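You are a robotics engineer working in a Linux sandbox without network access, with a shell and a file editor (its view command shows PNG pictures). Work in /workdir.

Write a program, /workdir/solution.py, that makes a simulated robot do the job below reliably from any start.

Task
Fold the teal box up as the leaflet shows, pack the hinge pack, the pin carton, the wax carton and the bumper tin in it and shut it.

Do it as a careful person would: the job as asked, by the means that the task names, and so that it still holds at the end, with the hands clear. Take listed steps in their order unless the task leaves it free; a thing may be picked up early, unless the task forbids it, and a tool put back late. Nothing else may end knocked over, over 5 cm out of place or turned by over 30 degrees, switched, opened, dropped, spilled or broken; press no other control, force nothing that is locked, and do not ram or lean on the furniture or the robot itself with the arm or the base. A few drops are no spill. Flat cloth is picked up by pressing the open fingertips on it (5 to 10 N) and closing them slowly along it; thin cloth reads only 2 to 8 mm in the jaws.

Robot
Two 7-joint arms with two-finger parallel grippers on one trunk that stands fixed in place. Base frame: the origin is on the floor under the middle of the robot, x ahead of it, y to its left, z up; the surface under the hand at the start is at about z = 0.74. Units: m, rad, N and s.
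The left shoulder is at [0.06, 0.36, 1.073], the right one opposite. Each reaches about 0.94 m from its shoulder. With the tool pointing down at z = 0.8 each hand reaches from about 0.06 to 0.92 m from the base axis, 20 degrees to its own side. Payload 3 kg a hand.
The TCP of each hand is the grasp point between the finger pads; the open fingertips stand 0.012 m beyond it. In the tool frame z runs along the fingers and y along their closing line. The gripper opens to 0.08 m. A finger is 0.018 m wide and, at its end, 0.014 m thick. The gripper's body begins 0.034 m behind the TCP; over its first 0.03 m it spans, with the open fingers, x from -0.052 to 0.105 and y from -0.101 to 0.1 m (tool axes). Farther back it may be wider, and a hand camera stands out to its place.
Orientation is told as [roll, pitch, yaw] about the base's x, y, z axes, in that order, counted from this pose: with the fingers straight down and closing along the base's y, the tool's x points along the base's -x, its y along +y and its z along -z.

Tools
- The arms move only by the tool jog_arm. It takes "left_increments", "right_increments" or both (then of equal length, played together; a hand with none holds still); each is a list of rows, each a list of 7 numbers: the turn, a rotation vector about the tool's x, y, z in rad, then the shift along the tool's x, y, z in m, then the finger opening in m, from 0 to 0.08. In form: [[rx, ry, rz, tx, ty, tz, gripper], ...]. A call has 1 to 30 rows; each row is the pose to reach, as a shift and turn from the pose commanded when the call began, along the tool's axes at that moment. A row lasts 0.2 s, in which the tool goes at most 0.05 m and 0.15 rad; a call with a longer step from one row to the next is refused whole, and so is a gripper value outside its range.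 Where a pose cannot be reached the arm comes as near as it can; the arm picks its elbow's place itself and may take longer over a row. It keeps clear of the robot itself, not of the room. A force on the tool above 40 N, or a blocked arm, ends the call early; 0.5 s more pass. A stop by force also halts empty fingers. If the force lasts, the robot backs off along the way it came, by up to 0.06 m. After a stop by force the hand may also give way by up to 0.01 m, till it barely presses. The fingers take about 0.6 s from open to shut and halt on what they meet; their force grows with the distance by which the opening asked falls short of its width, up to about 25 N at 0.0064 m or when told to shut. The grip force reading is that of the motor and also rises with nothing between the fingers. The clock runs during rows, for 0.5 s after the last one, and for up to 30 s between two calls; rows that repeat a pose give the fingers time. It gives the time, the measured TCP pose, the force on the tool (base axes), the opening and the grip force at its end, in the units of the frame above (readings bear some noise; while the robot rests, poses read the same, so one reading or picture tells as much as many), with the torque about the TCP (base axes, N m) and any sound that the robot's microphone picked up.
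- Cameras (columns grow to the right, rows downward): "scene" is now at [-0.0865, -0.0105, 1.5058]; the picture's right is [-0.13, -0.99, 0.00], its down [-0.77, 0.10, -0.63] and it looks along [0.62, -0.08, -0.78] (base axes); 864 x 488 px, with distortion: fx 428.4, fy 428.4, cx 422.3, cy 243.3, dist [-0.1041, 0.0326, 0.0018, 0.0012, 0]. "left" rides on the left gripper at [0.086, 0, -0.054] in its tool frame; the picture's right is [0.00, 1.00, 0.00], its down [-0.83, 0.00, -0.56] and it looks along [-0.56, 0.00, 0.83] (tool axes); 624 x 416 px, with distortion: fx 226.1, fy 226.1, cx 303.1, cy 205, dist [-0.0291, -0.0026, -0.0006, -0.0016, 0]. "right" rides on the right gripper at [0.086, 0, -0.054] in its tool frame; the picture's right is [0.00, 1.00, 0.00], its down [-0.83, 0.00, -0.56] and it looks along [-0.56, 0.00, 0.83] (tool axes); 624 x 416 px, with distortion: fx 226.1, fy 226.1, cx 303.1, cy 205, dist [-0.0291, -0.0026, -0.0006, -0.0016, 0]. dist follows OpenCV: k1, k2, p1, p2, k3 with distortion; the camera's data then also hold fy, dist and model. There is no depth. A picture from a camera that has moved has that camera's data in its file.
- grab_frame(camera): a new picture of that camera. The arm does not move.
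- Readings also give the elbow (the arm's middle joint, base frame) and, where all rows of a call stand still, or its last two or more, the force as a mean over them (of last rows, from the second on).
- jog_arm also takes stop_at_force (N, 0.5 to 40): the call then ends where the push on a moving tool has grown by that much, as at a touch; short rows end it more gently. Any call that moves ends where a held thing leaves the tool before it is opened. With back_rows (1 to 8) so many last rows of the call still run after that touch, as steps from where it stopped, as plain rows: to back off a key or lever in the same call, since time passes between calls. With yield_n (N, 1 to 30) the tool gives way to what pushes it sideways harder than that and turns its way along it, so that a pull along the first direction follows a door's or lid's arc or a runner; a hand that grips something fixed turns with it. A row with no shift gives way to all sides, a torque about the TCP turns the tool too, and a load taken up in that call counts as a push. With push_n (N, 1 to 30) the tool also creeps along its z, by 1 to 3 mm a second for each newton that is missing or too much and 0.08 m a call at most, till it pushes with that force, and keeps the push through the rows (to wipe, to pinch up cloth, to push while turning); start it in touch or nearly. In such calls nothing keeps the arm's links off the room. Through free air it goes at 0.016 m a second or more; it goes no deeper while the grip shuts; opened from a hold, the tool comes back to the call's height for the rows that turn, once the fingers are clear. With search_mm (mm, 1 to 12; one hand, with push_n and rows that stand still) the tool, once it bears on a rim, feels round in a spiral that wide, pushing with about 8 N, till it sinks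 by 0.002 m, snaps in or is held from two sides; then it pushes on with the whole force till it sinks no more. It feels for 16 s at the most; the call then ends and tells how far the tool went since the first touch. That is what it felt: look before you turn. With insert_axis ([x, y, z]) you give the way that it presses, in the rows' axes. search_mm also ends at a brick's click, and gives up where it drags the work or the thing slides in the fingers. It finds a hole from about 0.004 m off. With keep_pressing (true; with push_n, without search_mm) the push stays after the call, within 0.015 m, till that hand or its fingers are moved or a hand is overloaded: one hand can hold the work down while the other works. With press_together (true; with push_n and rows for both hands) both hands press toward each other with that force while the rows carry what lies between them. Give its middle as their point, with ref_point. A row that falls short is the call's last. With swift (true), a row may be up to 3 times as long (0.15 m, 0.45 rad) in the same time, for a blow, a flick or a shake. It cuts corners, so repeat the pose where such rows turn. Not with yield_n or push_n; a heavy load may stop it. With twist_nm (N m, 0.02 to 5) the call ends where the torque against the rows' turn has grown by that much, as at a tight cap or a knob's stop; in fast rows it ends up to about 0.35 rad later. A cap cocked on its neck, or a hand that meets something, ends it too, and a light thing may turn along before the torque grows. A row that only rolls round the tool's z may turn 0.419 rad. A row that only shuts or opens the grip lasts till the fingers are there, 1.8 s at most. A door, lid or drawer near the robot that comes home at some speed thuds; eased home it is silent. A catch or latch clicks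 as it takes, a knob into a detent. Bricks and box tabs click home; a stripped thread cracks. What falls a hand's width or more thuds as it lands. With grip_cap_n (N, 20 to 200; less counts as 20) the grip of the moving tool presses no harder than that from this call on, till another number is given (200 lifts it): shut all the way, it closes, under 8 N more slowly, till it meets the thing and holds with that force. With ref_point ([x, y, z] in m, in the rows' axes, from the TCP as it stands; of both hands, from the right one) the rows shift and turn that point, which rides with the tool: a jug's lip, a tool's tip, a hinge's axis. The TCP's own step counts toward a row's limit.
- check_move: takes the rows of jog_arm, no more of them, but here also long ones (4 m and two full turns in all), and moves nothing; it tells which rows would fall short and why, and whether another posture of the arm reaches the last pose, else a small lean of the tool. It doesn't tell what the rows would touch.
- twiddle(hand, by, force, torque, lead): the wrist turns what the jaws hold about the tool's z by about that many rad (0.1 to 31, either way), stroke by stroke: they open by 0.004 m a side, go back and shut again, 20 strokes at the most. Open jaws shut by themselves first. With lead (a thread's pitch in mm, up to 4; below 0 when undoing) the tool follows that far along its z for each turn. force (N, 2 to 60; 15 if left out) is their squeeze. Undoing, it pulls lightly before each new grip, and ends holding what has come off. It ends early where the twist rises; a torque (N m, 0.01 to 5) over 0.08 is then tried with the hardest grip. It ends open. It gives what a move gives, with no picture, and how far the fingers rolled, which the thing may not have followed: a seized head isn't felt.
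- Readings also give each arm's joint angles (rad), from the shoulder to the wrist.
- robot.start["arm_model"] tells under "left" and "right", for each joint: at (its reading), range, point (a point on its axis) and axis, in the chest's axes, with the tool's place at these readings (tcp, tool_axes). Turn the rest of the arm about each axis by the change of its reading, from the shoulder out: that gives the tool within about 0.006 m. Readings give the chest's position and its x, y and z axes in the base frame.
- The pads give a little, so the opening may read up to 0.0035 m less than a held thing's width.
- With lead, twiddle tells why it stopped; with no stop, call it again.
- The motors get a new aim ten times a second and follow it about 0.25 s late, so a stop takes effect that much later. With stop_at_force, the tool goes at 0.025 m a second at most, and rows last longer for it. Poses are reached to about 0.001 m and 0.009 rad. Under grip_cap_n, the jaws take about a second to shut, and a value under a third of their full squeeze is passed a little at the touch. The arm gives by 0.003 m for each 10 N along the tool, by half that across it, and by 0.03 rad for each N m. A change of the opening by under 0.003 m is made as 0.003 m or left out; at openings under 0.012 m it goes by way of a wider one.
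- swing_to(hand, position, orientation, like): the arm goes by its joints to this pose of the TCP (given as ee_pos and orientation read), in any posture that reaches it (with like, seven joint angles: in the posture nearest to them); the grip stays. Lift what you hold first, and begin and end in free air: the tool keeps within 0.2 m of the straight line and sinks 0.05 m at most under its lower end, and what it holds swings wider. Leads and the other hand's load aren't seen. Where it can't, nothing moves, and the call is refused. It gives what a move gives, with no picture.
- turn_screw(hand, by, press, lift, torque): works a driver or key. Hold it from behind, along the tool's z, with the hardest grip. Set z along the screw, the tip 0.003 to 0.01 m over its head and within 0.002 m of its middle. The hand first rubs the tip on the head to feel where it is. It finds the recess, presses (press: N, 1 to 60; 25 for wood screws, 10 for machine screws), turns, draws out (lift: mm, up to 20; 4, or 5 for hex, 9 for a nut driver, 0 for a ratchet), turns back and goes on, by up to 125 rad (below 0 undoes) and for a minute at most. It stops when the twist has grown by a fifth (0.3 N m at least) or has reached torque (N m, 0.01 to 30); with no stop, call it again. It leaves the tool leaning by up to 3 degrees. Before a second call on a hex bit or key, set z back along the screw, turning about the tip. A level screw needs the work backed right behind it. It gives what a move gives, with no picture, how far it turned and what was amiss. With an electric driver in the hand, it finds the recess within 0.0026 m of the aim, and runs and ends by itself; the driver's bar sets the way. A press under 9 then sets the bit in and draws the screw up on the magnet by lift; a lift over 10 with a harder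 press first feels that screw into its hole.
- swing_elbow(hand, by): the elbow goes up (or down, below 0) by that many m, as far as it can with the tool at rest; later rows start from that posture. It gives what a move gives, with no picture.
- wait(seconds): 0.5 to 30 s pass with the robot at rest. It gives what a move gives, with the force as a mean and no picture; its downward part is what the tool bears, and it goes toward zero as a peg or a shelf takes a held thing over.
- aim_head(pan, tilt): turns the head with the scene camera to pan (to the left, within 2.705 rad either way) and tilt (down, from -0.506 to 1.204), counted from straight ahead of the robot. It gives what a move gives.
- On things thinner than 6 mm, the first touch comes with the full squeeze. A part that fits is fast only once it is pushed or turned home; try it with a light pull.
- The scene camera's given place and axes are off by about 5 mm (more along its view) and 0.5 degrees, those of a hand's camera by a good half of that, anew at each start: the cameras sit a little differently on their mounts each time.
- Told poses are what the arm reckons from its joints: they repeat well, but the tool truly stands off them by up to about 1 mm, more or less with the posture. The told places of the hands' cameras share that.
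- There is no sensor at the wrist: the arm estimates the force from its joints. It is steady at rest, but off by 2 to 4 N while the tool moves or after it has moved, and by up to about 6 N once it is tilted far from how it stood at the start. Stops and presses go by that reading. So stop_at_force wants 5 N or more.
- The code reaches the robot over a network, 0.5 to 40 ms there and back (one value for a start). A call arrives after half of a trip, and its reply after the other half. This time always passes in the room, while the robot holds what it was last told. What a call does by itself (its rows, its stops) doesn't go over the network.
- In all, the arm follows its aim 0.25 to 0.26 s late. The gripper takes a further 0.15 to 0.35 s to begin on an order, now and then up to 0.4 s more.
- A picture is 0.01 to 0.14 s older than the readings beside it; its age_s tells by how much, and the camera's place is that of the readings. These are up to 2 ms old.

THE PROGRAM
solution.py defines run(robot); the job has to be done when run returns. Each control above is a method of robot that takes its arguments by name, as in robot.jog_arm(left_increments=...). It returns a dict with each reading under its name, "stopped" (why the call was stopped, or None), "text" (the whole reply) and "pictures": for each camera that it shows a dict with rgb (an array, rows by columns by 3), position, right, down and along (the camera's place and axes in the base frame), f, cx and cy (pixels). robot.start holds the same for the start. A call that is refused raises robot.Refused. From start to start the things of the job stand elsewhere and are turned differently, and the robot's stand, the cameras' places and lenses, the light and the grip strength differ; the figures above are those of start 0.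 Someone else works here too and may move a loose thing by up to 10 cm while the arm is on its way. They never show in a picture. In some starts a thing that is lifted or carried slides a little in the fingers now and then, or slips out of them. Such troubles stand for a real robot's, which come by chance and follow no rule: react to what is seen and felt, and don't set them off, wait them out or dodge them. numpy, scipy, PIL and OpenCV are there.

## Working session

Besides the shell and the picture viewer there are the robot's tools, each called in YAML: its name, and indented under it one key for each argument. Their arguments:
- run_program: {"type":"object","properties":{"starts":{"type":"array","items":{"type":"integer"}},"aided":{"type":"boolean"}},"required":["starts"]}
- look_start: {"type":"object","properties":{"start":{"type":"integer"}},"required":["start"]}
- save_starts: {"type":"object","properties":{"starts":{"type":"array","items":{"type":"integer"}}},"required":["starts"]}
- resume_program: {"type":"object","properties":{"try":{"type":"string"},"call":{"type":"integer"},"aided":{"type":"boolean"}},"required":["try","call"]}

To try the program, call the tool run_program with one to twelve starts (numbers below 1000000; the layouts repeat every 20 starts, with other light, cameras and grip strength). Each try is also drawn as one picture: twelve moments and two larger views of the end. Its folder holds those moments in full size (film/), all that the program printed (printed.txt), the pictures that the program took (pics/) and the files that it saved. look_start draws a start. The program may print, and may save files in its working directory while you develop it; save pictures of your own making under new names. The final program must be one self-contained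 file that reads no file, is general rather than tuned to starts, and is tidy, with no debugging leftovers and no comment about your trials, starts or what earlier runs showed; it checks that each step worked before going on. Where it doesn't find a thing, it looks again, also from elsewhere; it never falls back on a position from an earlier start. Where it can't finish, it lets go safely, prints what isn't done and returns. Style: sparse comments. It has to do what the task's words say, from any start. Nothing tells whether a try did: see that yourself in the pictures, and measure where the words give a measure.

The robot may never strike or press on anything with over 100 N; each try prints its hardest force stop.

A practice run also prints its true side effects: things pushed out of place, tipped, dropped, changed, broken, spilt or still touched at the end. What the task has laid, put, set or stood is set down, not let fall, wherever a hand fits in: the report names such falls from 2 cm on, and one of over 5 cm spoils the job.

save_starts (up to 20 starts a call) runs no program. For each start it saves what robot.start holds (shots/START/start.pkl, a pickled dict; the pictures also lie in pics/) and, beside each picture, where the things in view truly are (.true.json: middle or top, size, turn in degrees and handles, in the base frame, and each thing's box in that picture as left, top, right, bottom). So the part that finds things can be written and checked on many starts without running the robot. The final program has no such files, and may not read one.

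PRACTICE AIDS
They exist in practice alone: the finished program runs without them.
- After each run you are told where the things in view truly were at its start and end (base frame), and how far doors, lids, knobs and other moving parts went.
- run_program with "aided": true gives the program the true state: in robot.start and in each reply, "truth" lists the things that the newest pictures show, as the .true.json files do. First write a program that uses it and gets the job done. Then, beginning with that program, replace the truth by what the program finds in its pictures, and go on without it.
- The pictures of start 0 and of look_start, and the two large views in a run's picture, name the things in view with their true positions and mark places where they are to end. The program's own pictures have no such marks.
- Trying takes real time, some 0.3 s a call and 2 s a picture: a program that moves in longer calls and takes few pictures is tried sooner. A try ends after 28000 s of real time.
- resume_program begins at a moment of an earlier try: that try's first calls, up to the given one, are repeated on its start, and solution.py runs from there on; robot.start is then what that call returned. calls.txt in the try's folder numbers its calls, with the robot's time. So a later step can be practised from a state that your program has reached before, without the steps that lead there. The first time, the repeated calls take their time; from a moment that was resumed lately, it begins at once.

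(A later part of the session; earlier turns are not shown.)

View /tmp/l004.png

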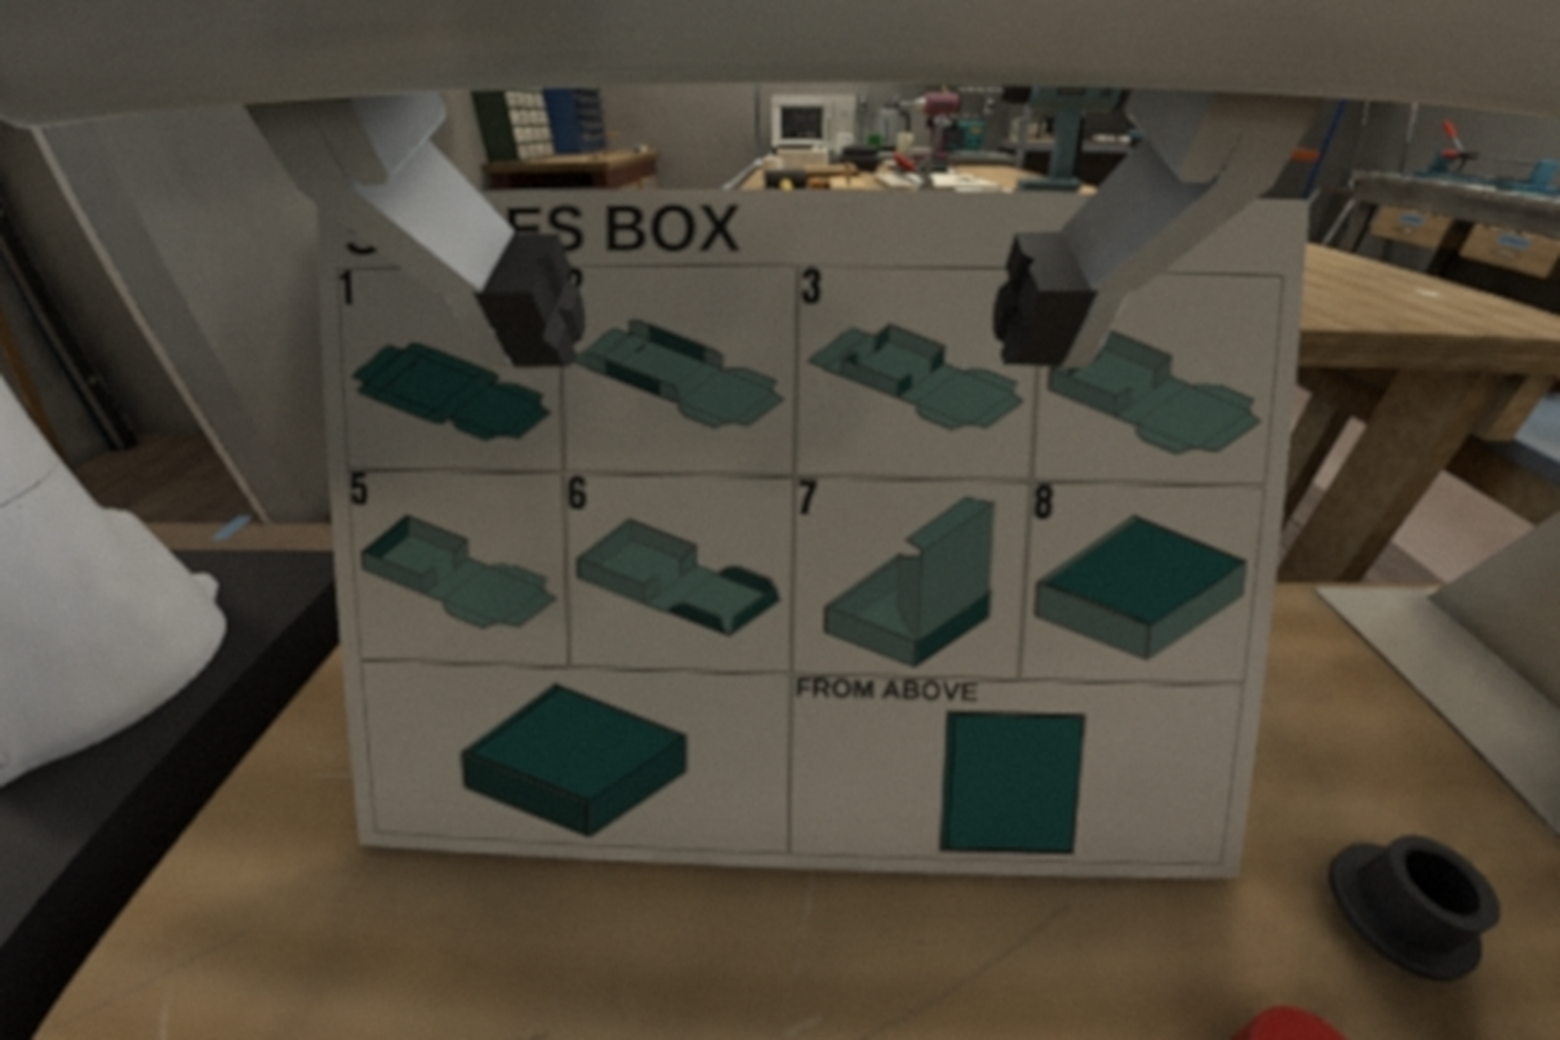

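View /tmp/l006.png

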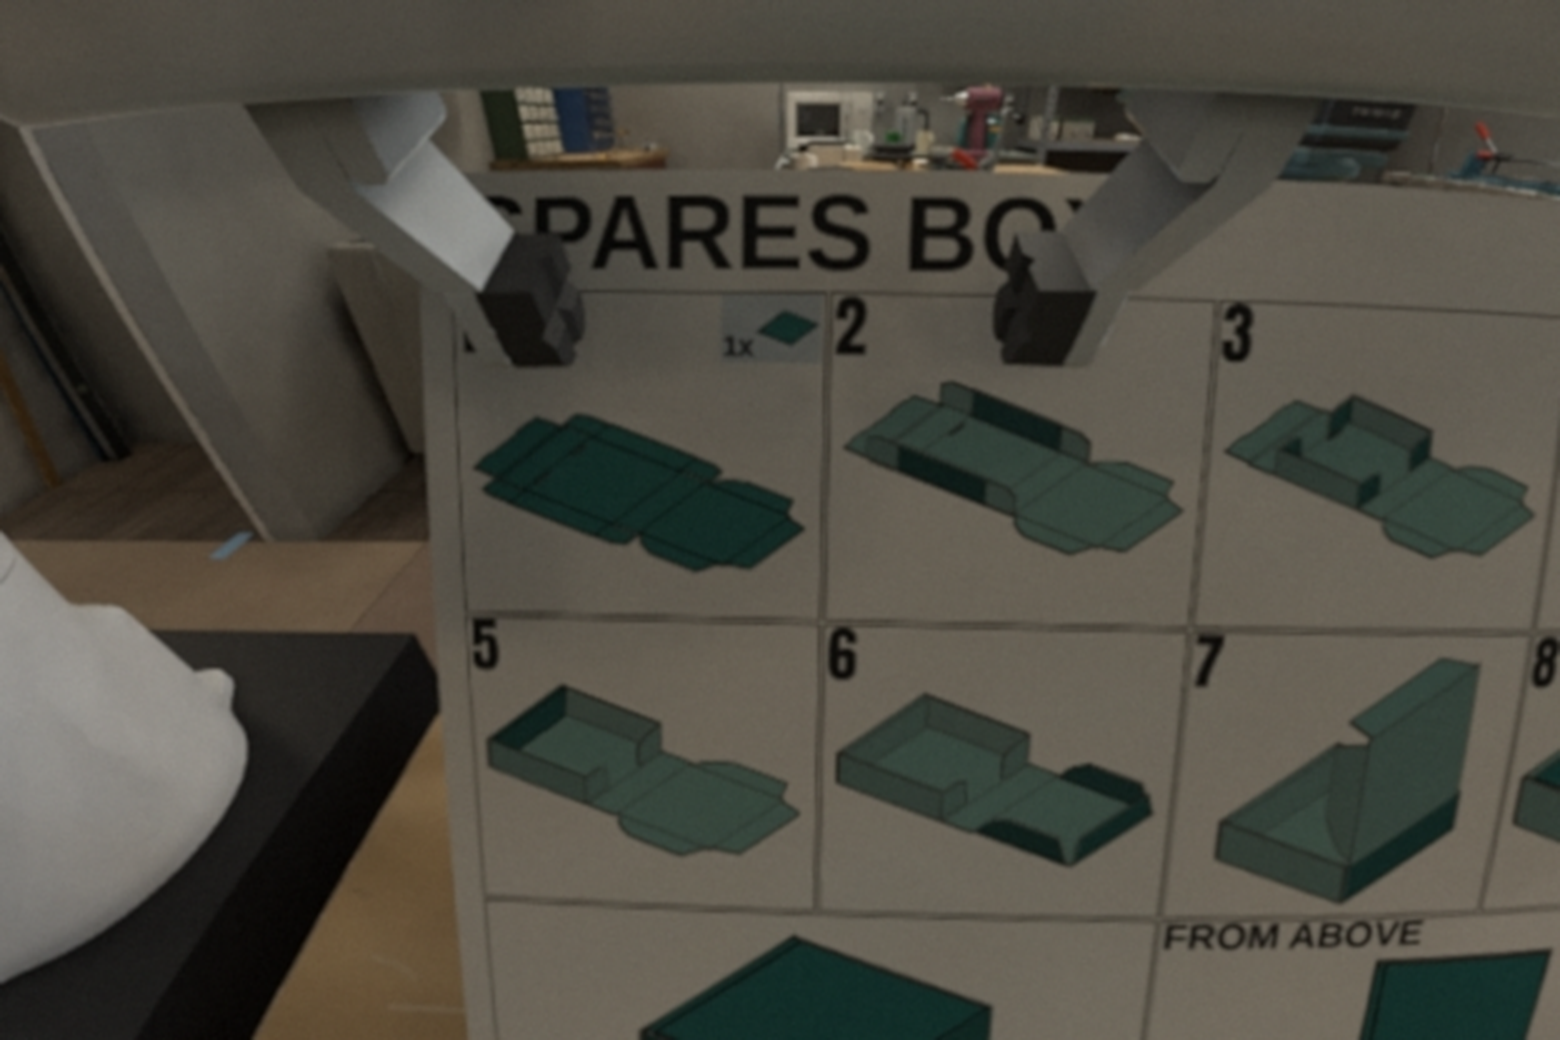

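View /tmp/l010.png

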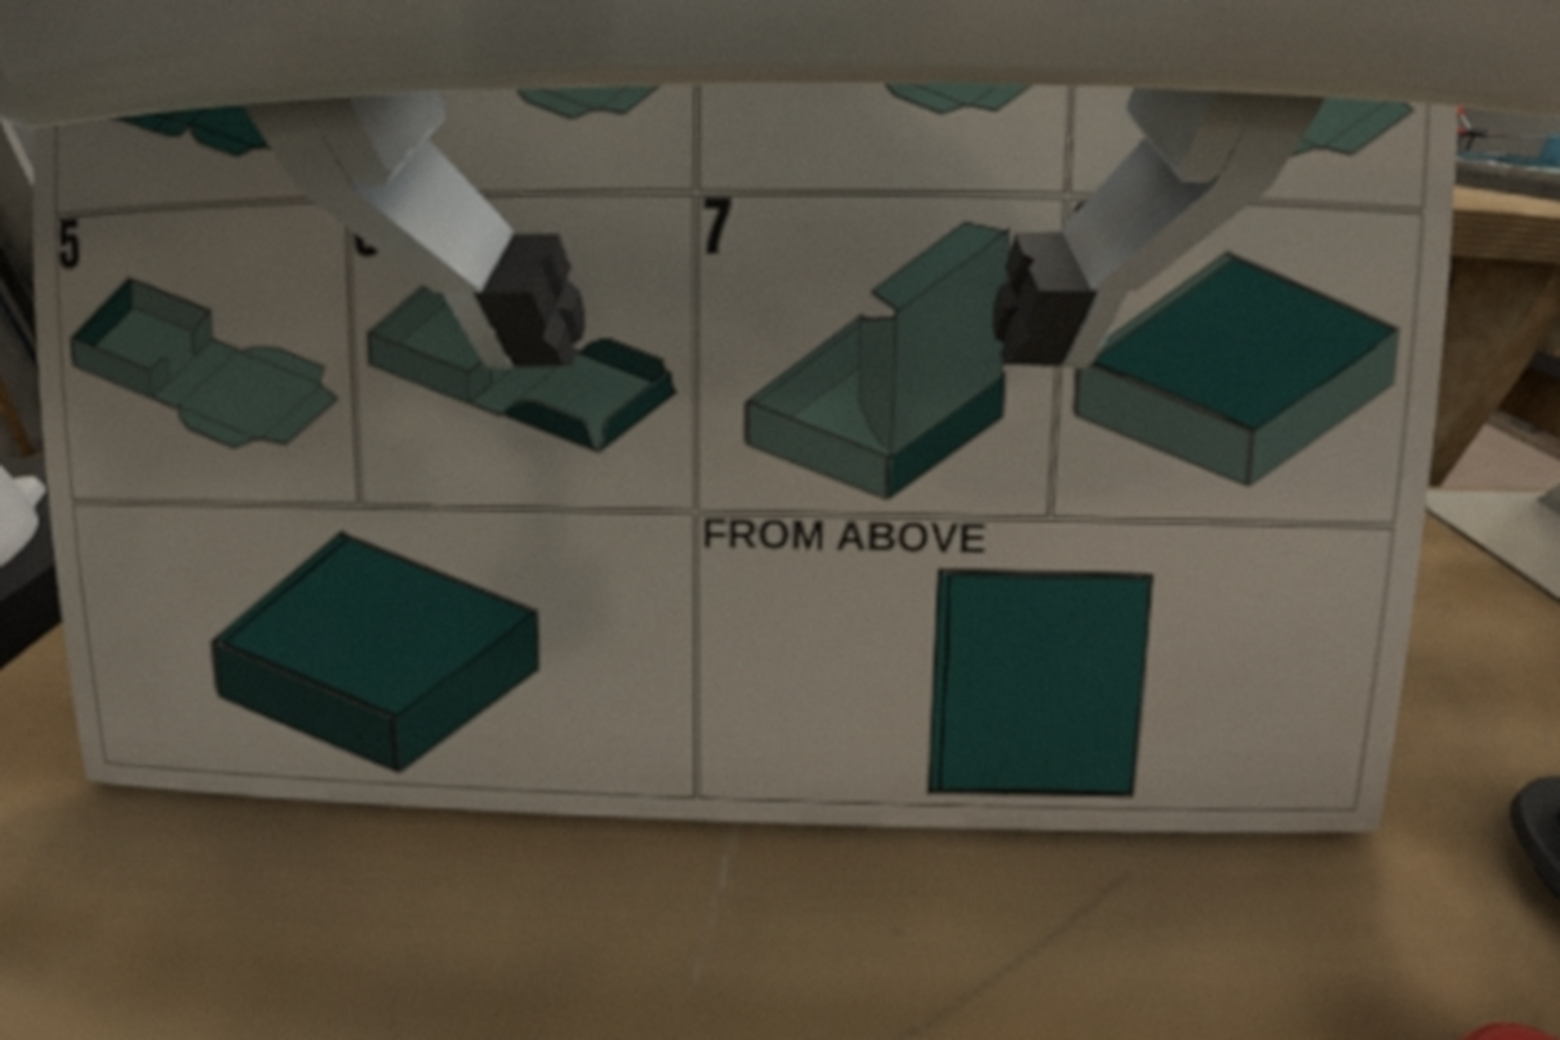

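View /tmp/l015.png

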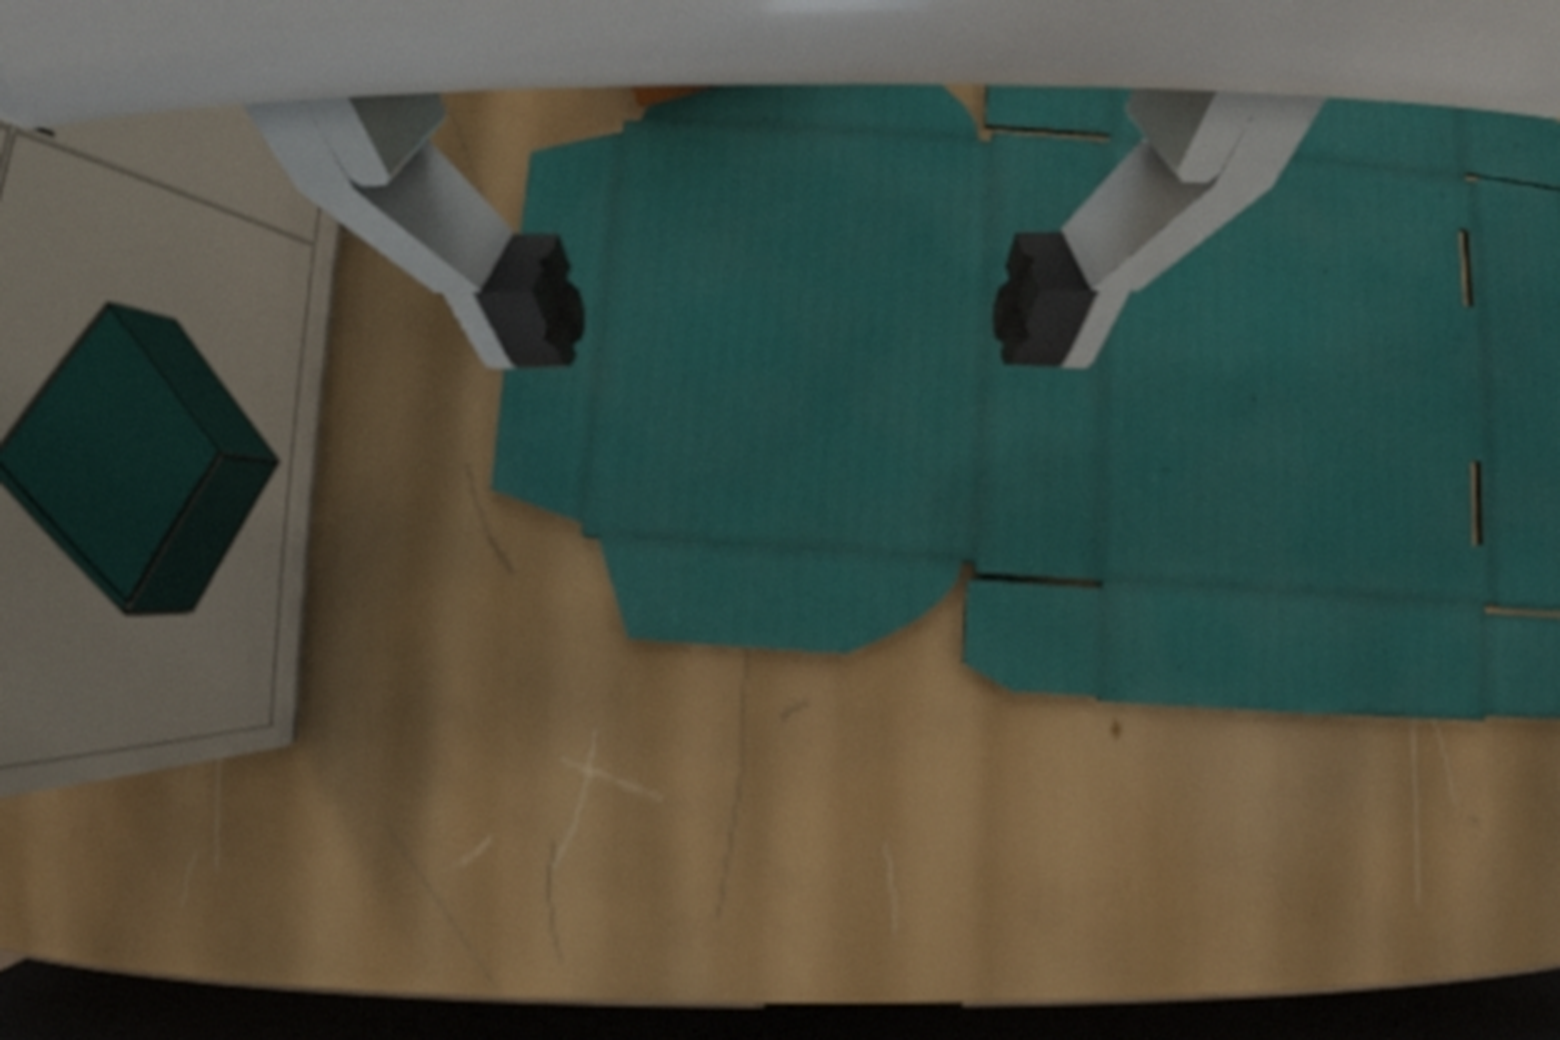

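View /tmp/l018.png

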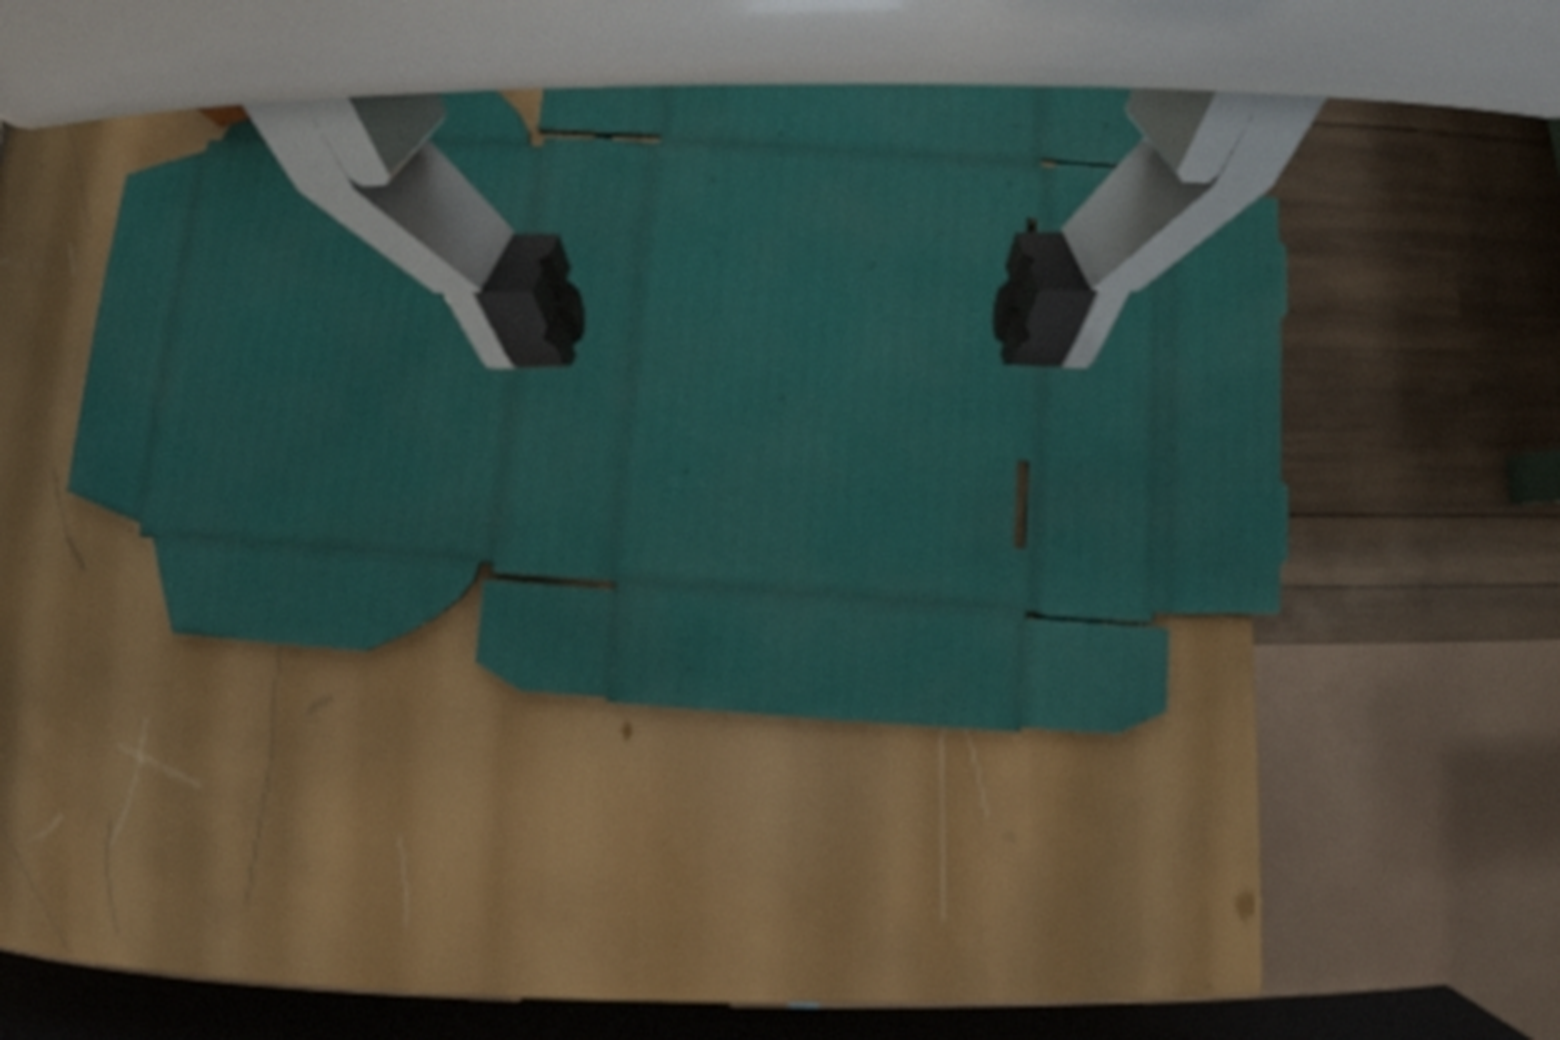

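View /tmp/l020.png

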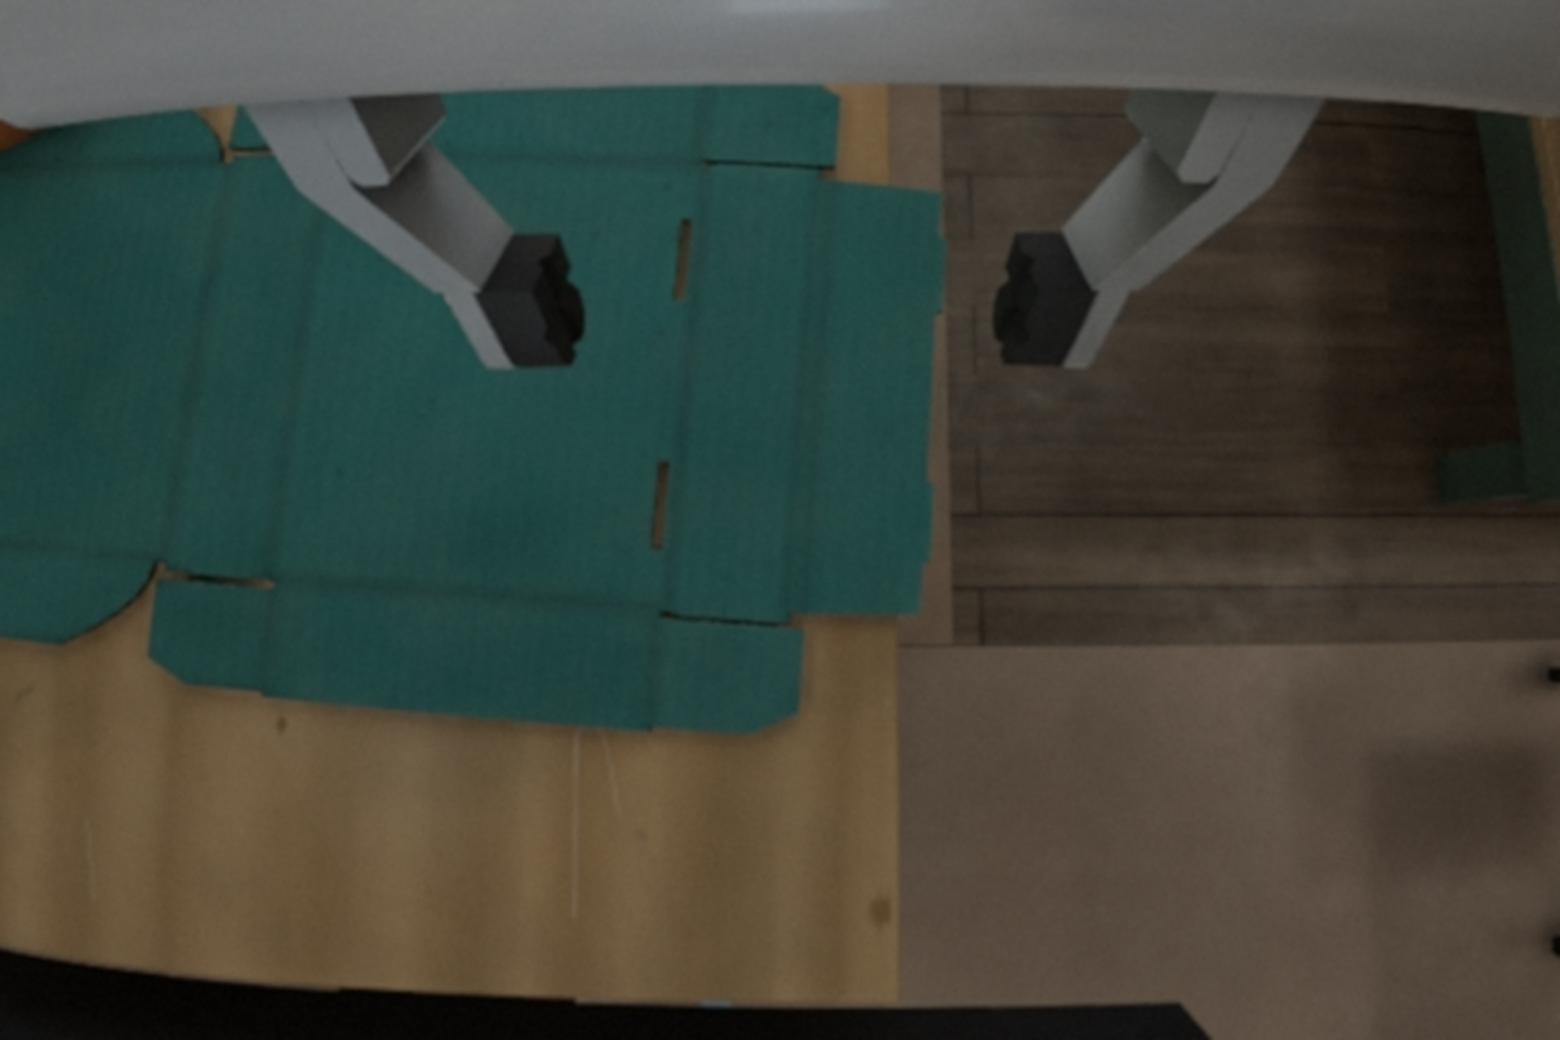

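```bash
cd /workdir; cat > dev/vis.py <<'E'
import json, numpy as np, cv2
from PIL import Image
def load(path):
    c=json.load(open(path.replace('.png','.json')))
    for k in ('position','right','down','along','dist'): c[k]=np.array(c[k],float)
    c['rgb']=np.array(Image.open(path).convert('RGB'))
    return c
def project(c,P):
    d=np.asarray(P,float)-c['position']
    z=d@c['along']; x=d@c['right']/z; y=d@c['down']/z
    k1,k2,p1,p2,k3=c['dist']; r2=x*x+y*y; k=1+k1*r2+k2*r2*r2+k3*r2**3
    u=(x*k+2*p1*x*y+p2*(r2+2*x*x))*c['f']+c['cx']; v=(y*k+p1*(r2+2*y*y)+2*p2*x*y)*c['fy']+c['cy']
    bad=(z<0.01)|(r2>3.5)
    return np.stack([np.where(bad,-1e4,u),np.where(bad,-1e4,v)],-1)
def rect(c,cx,cy,yaw,z,ur,vr,res):
    u=np.arange(ur[0],ur[1],res); v=np.arange(vr[0],vr[1],res)
    V,U=np.meshgrid(v,u)
    P=np.stack([cx+np.cos(yaw)*U-np.sin(yaw)*V,cy+np.sin(yaw)*U+np.cos(yaw)*V,np.full_like(U,z)],-1)
    m=project(c,P).astype(np.float32)
    return cv2.remap(c['rgb'],m[...,0],m[...,1],cv2.INTER_CUBIC)
E
python3 - <<'E'
import sys; sys.path.insert(0,'dev')
from vis import *
ims=[]
for n,vr in (('020',(-0.21,0.08)),('015',(0.07,0.36))):
    c=load(f'runs/003_start0/pics/{n}_right.png')
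    im=rect(c,0.470,-0.166,np.radians(-4),0.743,(-0.16,0.02),vr,0.0002)
    im=np.clip(im*1.8,0,255).astype(np.uint8)
    for u in np.arange(-0.16,0.02,0.01):
        y=int((u+0.16)/0.0002); cv2.line(im,(0,y),(im.shape[1],y),(255,255,0),1) if round(u*100)%2==0 else None; cv2.putText(im,f'{u*1000:.0f}',(0,y),0,0.5,(255,255,255))
    for v in np.arange(vr[0],vr[1],0.01):
        x=int((v-vr[0])/0.0002); cv2.line(im,(x,0),(x,im.shape[0]),(255,255,0),1) if round(v*100)%2==0 else None; cv2.putText(im,f'{v*1000:.0f}',(x,12),0,0.5,(255,255,255))
    ims.append(im[:700,:1450])
Image.fromarray(np.vstack(ims)).save('/tmp/rect.png')
E
```

```text
(no output)
```

View /tmp/rect.png

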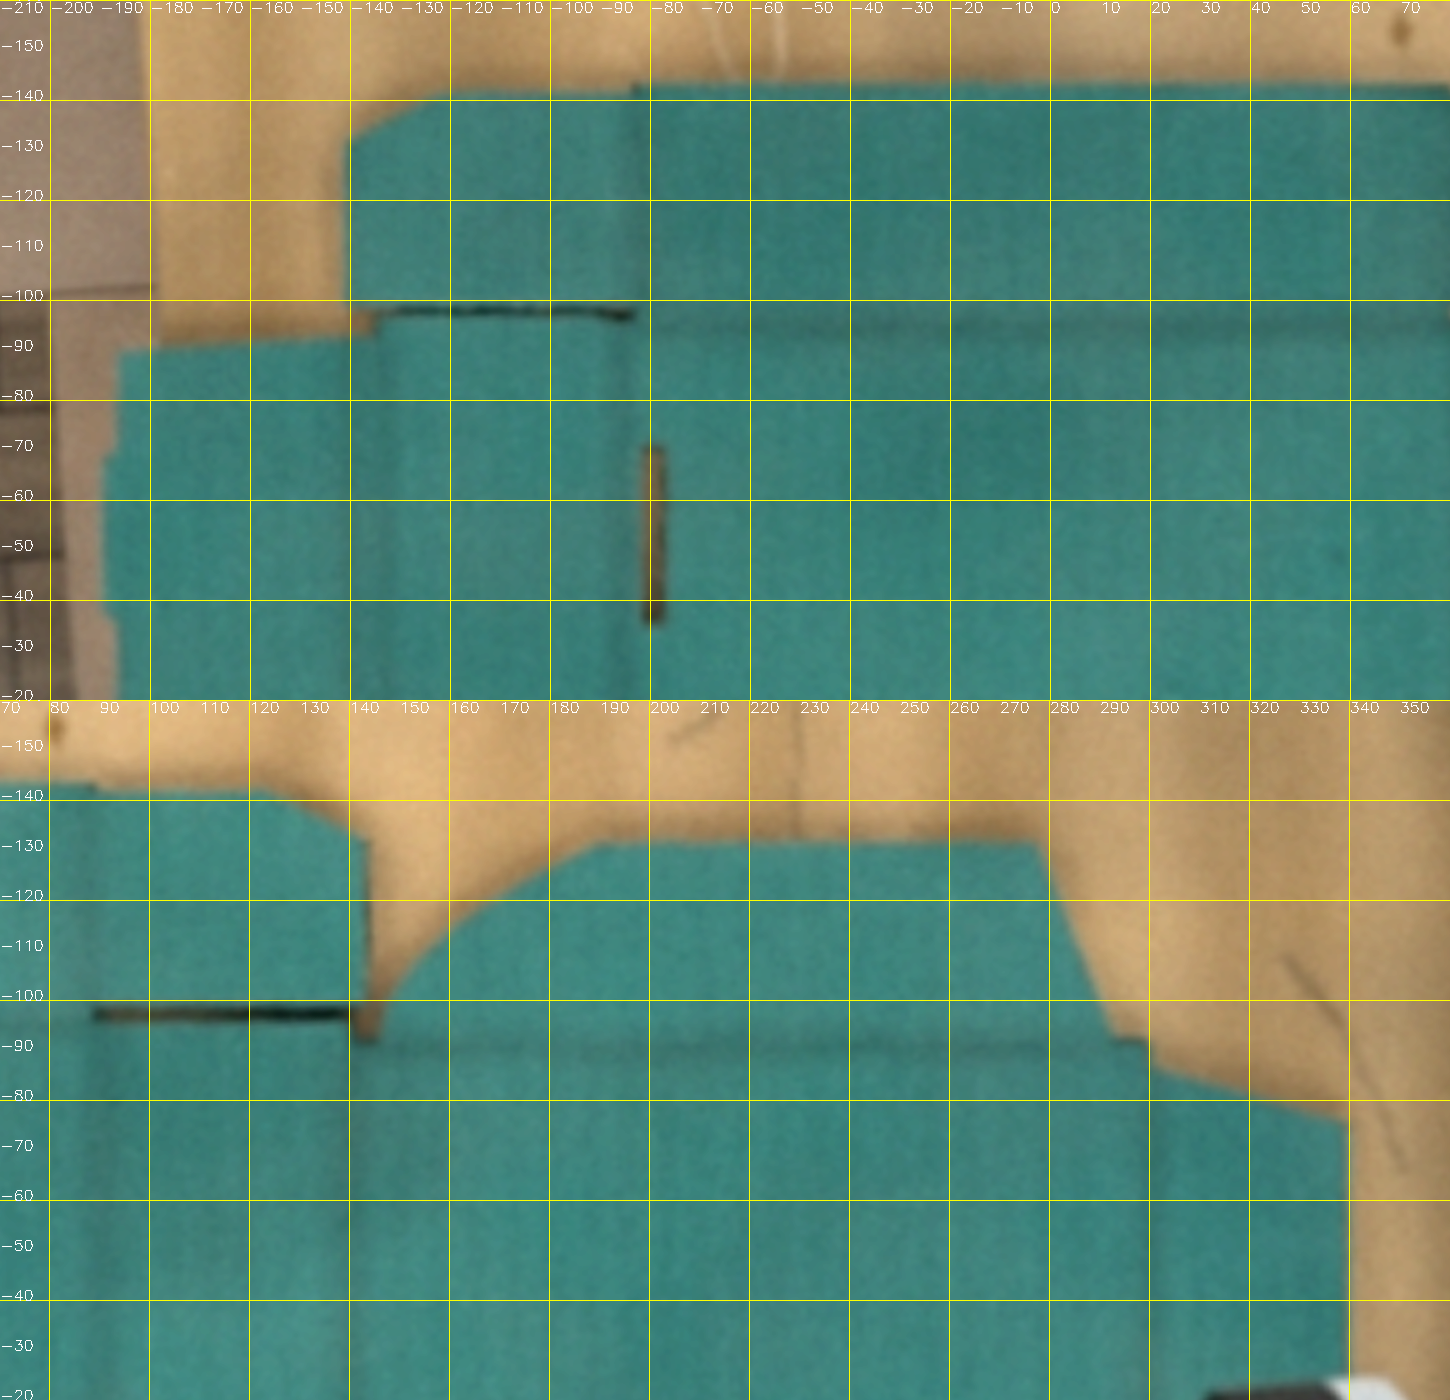

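```bash
cd /workdir; cat > dev/base.py <<'E'
import numpy as np
import cv2
from scipy.spatial.transform import Rotation as Rot

R0 = np.diag([-1.0, 1.0, -1.0])
D = np.pi / 180
def rz(a): return Rot.from_euler('z', a * D).as_matrix()
def rx(a): return Rot.from_euler('x', a * D).as_matrix()
def ry(a): return Rot.from_euler('y', a * D).as_matrix()
np.set_printoptions(precision=4, suppress=True, linewidth=200)

class Rig:
    def __init__(s, robot):
        s.r = robot
        s.last = robot.start
        s.cmd = {h: s.pose(h) for h in ('left', 'right')}
        s.grip = {h: robot.start[h + '_grip_width'] for h in ('left', 'right')}
        s.T = {}
        s.note(robot.start)
    def note(s, r):
        for t in r.get('truth', []) or []:
            s.T[t['name']] = t
    def pose(s, h):
        return np.array(s.last[h + '_ee_pos']), Rot.from_euler('xyz', s.last[h + '_orientation']).as_matrix() @ R0
    def force(s, h):
        return np.array(s.last[h + '_force'])
    def move(s, step=0.04, turn=0.13, hold=0, opts=None, **paths):
        n = max(len(v) for v in paths.values())
        cur = {h: (*s.cmd[h], s.grip[h]) for h in paths}
        seq = {h: [] for h in paths}
        for i in range(n):
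            tg = {}
            k = 1
            for h, v in paths.items():
                p, R, g = v[min(i, len(v) - 1)]
                p = cur[h][0] if p is None else np.array(p, float)
                R = cur[h][1] if R is None else R
                g = cur[h][2] if g is None else g
                tg[h] = (p, R, g)
                k = max(k, int(np.ceil(np.linalg.norm(p - cur[h][0]) / step - 1e-6)), int(np.ceil(Rot.from_matrix(cur[h][1].T @ R).magnitude() / turn - 1e-6)))
            for h in paths:
                w = Rot.from_matrix(cur[h][1].T @ tg[h][1]).as_rotvec()
                for j in range(1, k + 1):
                    t = j / k
                    seq[h].append((cur[h][0] + t * (tg[h][0] - cur[h][0]), cur[h][1] @ Rot.from_rotvec(t * w).as_matrix(), tg[h][2]))
                cur[h] = tg[h]
        for h in paths:
            seq[h] += [seq[h][-1]] * hold
        N = len(next(iter(seq.values())))
        for a in range(0, N, 30):
            kw = dict(opts or {})
            for h in paths:
                p0, Rc = s.cmd[h]
                kw[h + '_increments'] = [[*map(float, Rot.from_matrix(Rc.T @ R).as_rotvec()), *map(float, Rc.T @ (p - p0)), float(np.clip(g, 0, 0.08))] for p, R, g in seq[h][a:a + 30]]
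            s.last = s.r.jog_arm(**kw)
            short = False
            for h in paths:
                p, R, g = seq[h][a:a + 30][-1]
                s.cmd[h] = (p, R); s.grip[h] = g
                q, Q = s.pose(h)
                if not s.last['stopped'] and 'push_n' not in kw and (np.linalg.norm(q - p) > 0.008 or Rot.from_matrix(Q.T @ R).magnitude() > 0.06):
                    print('SHORT', h, q - p, Rot.from_matrix(Q.T @ R).magnitude(), s.extra()); short = True
            if s.last['stopped'] or short or 'push_n' in kw:
                if s.last['stopped']: print('STOPPED', s.last['stopped'], s.extra())
                for h in paths: s.cmd[h] = s.pose(h)
                return False
        return True
    def extra(s):
        return [l for l in s.last['text'].split('\n') if not l.startswith(('clock', 'left_', 'right_', 'chest', 'head', 'left joints', 'right joints'))]
    def show(s, tag=''):
        o = f"{tag} t={s.last['clock']}"
        for h in ('left', 'right'):
            p, R = s.pose(h)
            o += f" | {h[0]} p={np.round(p,4)} e={np.round((p-s.cmd[h][0])*1000,1)} r={np.degrees(Rot.from_matrix(R.T@s.cmd[h][1]).magnitude()):.1f} F={s.last[h+'_force']} g={s.last[h+'_grip_width']}"
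        print(o, s.extra() or '')
    def peek(s, cam='scene'):
        r = s.r.grab_frame(camera=cam)
        s.note(r)
        b = [t for t in r.get('truth', []) if t['name'] == 'teal box']
        print('   truth', [(t['centre'], t['yaw'], t['tilt']) for t in b], {t['name'][9:]: t['now'] for t in r.get('truth', []) if 'now' in t and abs(t['now']) > 0.5})
        return r
    def frame(s):
        b = s.T['teal box']
        s.B = rz(b['yaw']); s.o = np.array([b['centre'][0], b['centre'][1], 0.74])
    def at(s, tip, Rb, g=None, off=(0, 0, 0.012)):
        R = s.B @ Rb @ R0
        return (s.o + s.B @ np.array(tip, float) - R @ np.array(off, float), R, g)
E
cat dev/base.py > solution.py; cat >> solution.py <<'E'

def run(robot):
    g = Rig(robot); g.frame(); at = g.at
    RL = rz(-90); RR = ry(-5) @ rz(90)
    g.move(left=[at((-0.02, 0.10, 0.2), RL, 0), at((-0.02, 0.08, 0.02), RL, 0)], right=[at((-0.16, -0.12, 0.2), RR, 0.08, (0, 0.04, 0.012)), at((-0.16, -0.06, 0.02), RR, 0.08, (0, 0.04, 0.012))])
    g.show('pre')
    g.move(left=[at((-0.02, 0.08, -0.005), RL, 0)], step=0.002, opts=dict(stop_at_force=6)); g.show('touchL')
    g.move(left=[(None, None, None)], hold=4, opts=dict(push_n=10, keep_pressing=True)); g.show('press')
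    g.move(right=[at((-0.16, -0.06, -0.005), RR, 0.08, (0, 0.04, 0.012))], step=0.002, opts=dict(stop_at_force=6)); g.show('touchR')
    for i in range(5):
        g.move(right=[(g.cmd['right'][0] + [0, 0, 0.0005], None, None)], hold=2); g.show('up')
    g.peek('left'); g.peek('right')
    off = (0, 0.04, 0.012)
    g.move(right=[at((-0.16, -0.06, 0.0015), RR, 0.08, off)], hold=2); g.show('low')
    for u in (-0.149, -0.147, -0.146, -0.145, -0.144):
        g.move(right=[at((u, -0.06, 0.0015), RR, 0.08, off)], hold=2, step=0.004); g.show(f'in {u}')
    g.peek('left')
    L = 0.0475
    for a0, a1 in ((0, 10), (10, 20), (20, 40), (40, 60)):
        g.move(right=[at((-0.0965 - L * np.cos(a * D), -0.06, 0.0015 + L * np.sin(a * D) * 0.85), RR, 0.08, off) for a in np.arange(a0 + 2.5, a1 + 1, 2.5)], hold=2); g.show(f'arc {a1}')
        g.peek('left')
    for u in (-0.0965, -0.085, -0.075):
        g.move(right=[at((u, -0.06, 0.03), RR, 0.08, off)], hold=2, step=0.006); g.show(f'push {u}'); g.peek('left')
        g.move(right=[at((-0.135, -0.06, 0.03), RR, 0.08, off)], hold=2, step=0.01); g.show(f'back'); g.peek('left')
    robot.wait(seconds=20); g.peek('left'); g.peek('scene')
E
```

```text
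(no output)
```

run_program:
  starts: [19]
  aided: true

```text
start 19: the program ran to its end; ended at 68 s after 41 calls; force stops 0; side effects: spares is still touched; spares back is still touched; picture: runs/004_start19/film.png
truly, at the start (base frame, m): teal box middle [0.463, -0.129, 0.741], turned 2.0 degrees; hinge pack middle [0.762, -0.076, 0.75], turned -93.0 degrees; teal box inside top [0.463, -0.127, 0.743], turned 2.0 degrees; pin carton middle [0.67, 0.16, 0.75], turned -141.0 degrees; wax carton middle [0.761, 0.145, 0.749], turned -106.0 degrees; bumper tin middle [0.653, -0.069, 0.75], turned -151.0 degrees; leaflet middle [0.504, 0.347, 0.873], turned 2.0 degrees; teal box right lid wing middle [0.565, 0.096, 0.741], turned to 0.0 degrees (shut 90.0, open 0.0); teal box right front ear middle [0.588, -0.236, 0.741], turned to -0.0 degrees (shut 90.0, open 0.0); teal box lid flap middle [0.451, 0.19, 0.741], turned to 0.0 degrees (shut 90.0, open 0.0); teal box lid middle [0.455, 0.089, 0.741], turned to 0.0 degrees (shut 90.0, open 0.0); teal box inner wall middle [0.47, -0.295, 0.741], turned to -0.0 degrees (shut 90.0, open 0.0); teal box wall top middle [0.469, -0.268, 0.741], turned to -0.0 degrees (shut 90.0, open 0.0); teal box right back ear middle [0.58, -0.013, 0.741], turned to 0.0 degrees (shut 90.0, open 0.0); teal box front wall middle [0.467, -0.24, 0.741], turned to -0.0 degrees (shut 90.0, open 0.0); teal box right side middle [0.584, -0.124, 0.741], turned to 0.0 degrees (shut 90.0, open 0.0)
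truly, at the end (base frame, m): teal box middle [0.465, -0.13, 0.741], turned 2.0 degrees; hinge pack middle [0.762, -0.076, 0.75], turned -93.0 degrees; teal box inside top [0.465, -0.128, 0.743], turned 2.0 degrees; wax carton middle [0.761, 0.145, 0.749], turned -106.0 degrees; bumper tin middle [0.653, -0.069, 0.75], turned -151.0 degrees; teal box back wall middle [0.46, -0.019, 0.741], turned to 0.0 degrees (shut 90.0, open 0.0); teal box left front ear middle [0.348, -0.247, 0.742], turned to -0.0 degrees (shut 90.0, open 0.0); teal box left side middle [0.344, -0.135, 0.742], turned to 0.0 degrees (shut 90.0, open 0.0); teal box left back ear middle [0.339, -0.024, 0.742], turned to 0.0 degrees (shut 90.0, open 0.0); teal box front wall middle [0.469, -0.241, 0.742], turned to -0.0 degrees (shut 90.0, open 0.0); teal box wall top middle [0.47, -0.269, 0.742], turned to -0.0 degrees (shut 90.0, open 0.0); teal box lid middle [0.456, 0.087, 0.741], turned to -0.0 degrees (shut 90.0, open 0.0); teal box right back ear middle [0.581, -0.014, 0.742], turned to 0.0 degrees (shut 90.0, open 0.0); teal box inner wall middle [0.471, -0.296, 0.742], turned to 0.0 degrees (shut 90.0, open 0.0); teal box right side middle [0.586, -0.125, 0.742], turned to 0.0 degrees (shut 90.0, open 0.0); teal box left lid wing middle [0.345, 0.086, 0.741], turned to 0.0 degrees (shut 90.0, open 0.0)
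truly, parts that move: teal box right lid wing turns from 90 (shut) to 0 (open) degrees: 0 at the start, 0 to 0 on the way, 0 at the end; teal box right front ear turns from 90 (shut) to 0 (open) degrees: -0 at the start, -0 to -0 on the way, -0 at the end; teal box lid flap turns from 90 (shut) to 0 (open) degrees: 0 at the start, 0 to 0 on the way, 0 at the end; teal box lid turns from 90 (shut) to 0 (open) degrees: 0 at the start, 0 to 0 on the way, -0 at the end; teal box inner wall turns from 90 (shut) to 0 (open) degrees: -0 at the start, -0 to -0 on the way, 0 at the end; teal box wall top turns from 90 (shut) to 0 (open) degrees: -0 at the start, -0 to -0 on the way, -0 at the end; teal box right back ear turns from 90 (shut) to 0 (open) degrees: 0 at the start, 0 to 0 on the way, 0 at the end; teal box front wall turns from 90 (shut) to 0 (open) degrees: -0 at the start, -0 to -0 on the way, -0 at the end
p=[ 0.36   -0.1933  0.7572] e=[ 0.  -0.7  0.3] r=0.3 F=[-1.9, -0.7, 0.4] g=0.08 
   truth [([0.464, -0.13, 0.741], 2.0, 0)] {}
arc 10 t=26.4 | l p=[ 0.4409 -0.0502  0.7556] e=[ 0.6 -0.8 -0.2] r=0.2 F=[-0.6, 2.6, 9.2] g=0.0 | r p=[ 0.3608 -0.1931  0.764 ] e=[ 0.1 -0.5  0. ] r=0.2 F=[0.4, -0.4, -0.1] g=0.08 
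   truth [([0.465, -0.13, 0.741], 2.0, 0)] {}
arc 20 t=28.2 | l p=[ 0.4409 -0.0503  0.7556] e=[ 0.6 -0.9 -0.2] r=0.2 F=[-0.1, 0.1, 7.9] g=0.0 | r p=[ 0.363  -0.1932  0.7706] e=[ 0.2 -0.7 -0.1] r=0.3 F=[0.1, -0.3, -0.6] g=0.08 
   truth [([0.465, -0.13, 0.741], 2.0, 0)] {}
arc 40 t=30.8 | l p=[ 0.4409 -0.0503  0.7556] e=[ 0.6 -0.9 -0.2] r=0.2 F=[-0.9, 1.1, 11.0] g=0.0 | r p=[ 0.3713 -0.1926  0.7829] e=[ 0.2 -0.4  0. ] r=0.3 F=[-0.1, -0.7, -1.2] g=0.08 
   truth [([0.465, -0.13, 0.741], 2.0, 0)] {}
arc 60 t=33.4 | l p=[ 0.4409 -0.0503  0.7556] e=[ 0.6 -0.9 -0.2] r=0.2 F=[-1.3, 1.4, 11.5] g=0.0 | r p=[ 0.384  -0.1921  0.7919] e=[ 0.3 -0.3 -0. ] r=0.3 F=[0.0, -0.7, 0.0] g=0.08 
   truth [([0.465, -0.13, 0.741], 2.0, 0)] {}
push -0.0965 t=35.4 | l p=[ 0.4409 -0.0503  0.7556] e=[ 0.6 -0.9 -0.2] r=0.2 F=[-1.0, 1.0, 10.8] g=0.0 | r p=[ 0.4078 -0.1907  0.7856] e=[0.4 0.3 0.2] r=0.3 F=[-1.0, -0.7, 0.1] g=0.08 
   truth [([0.465, -0.13, 0.741], 2.0, 0)] {}
back t=37.2 | l p=[ 0.4409 -0.0503  0.7556] e=[ 0.6 -0.9 -0.2] r=0.2 F=[-0.9, 1.2, 11.0] g=0.0 | r p=[ 0.369  -0.1925  0.7856] e=[ 0.  -0.2  0.2] r=0.3 F=[1.3, -0.9, -0.4] g=0.08 
   truth [([0.465, -0.13, 0.741], 2.0, 0)] {}
push -0.085 t=40.0 | l p=[ 0.4409 -0.0503  0.7556] e=[ 0.6 -0.9 -0.2] r=0.2 F=[-0.7, 0.9, 10.7] g=0.0 | r p=[ 0.4189 -0.1905  0.7859] e=[-0.   0.1  0.5] r=0.3 F=[0.3, -0.7, 0.1] g=0.08 
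   truth [([0.465, -0.13, 0.741], 2.0, 0)] {}
back t=42.0 | l p=[ 0.4409 -0.0503  0.7556] e=[ 0.6 -0.9 -0.2] r=0.2 F=[-0.8, 1.1, 10.8] g=0.0 | r p=[ 0.3694 -0.1925  0.7855] e=[ 0.4 -0.2  0.1] r=0.3 F=[0.2, 0.0, 0.0] g=0.08 
   truth [([0.465, -0.13, 0.741], 2.0, 0)] {}
push -0.075 t=44.9 | l p=[ 0.441  -0.0503  0.7556] e=[ 0.7 -0.9 -0.2] r=0.2 F=[-0.8, 1.2, 11.0] g=0.0 | r p=[ 0.4289 -0.1905  0.7855] e=[-0.  -0.3  0.1] r=0.3 F=[-0.4, -1.5, 1.3] g=0.08 
   truth [([0.465, -0.13, 0.741], 2.0, 0)] {}
back t=47.1 | l p=[ 0.441  -0.0503  0.7556] e=[ 0.7 -0.9 -0.2] r=0.2 F=[-0.4, 0.8, 10.1] g=0.0 | r p=[ 0.3692 -0.1926  0.7854] e=[ 0.2 -0.3 -0. ] r=0.2 F=[1.7, -1.4, 0.4] g=0.08 
   truth [([0.465, -0.13, 0.741], 2.0, 0)] {}
   truth [([0.465, -0.13, 0.741], 2.0, 0)] {}
   truth [([0.465, -0.13, 0.741], 2.0, 0)] {}
```

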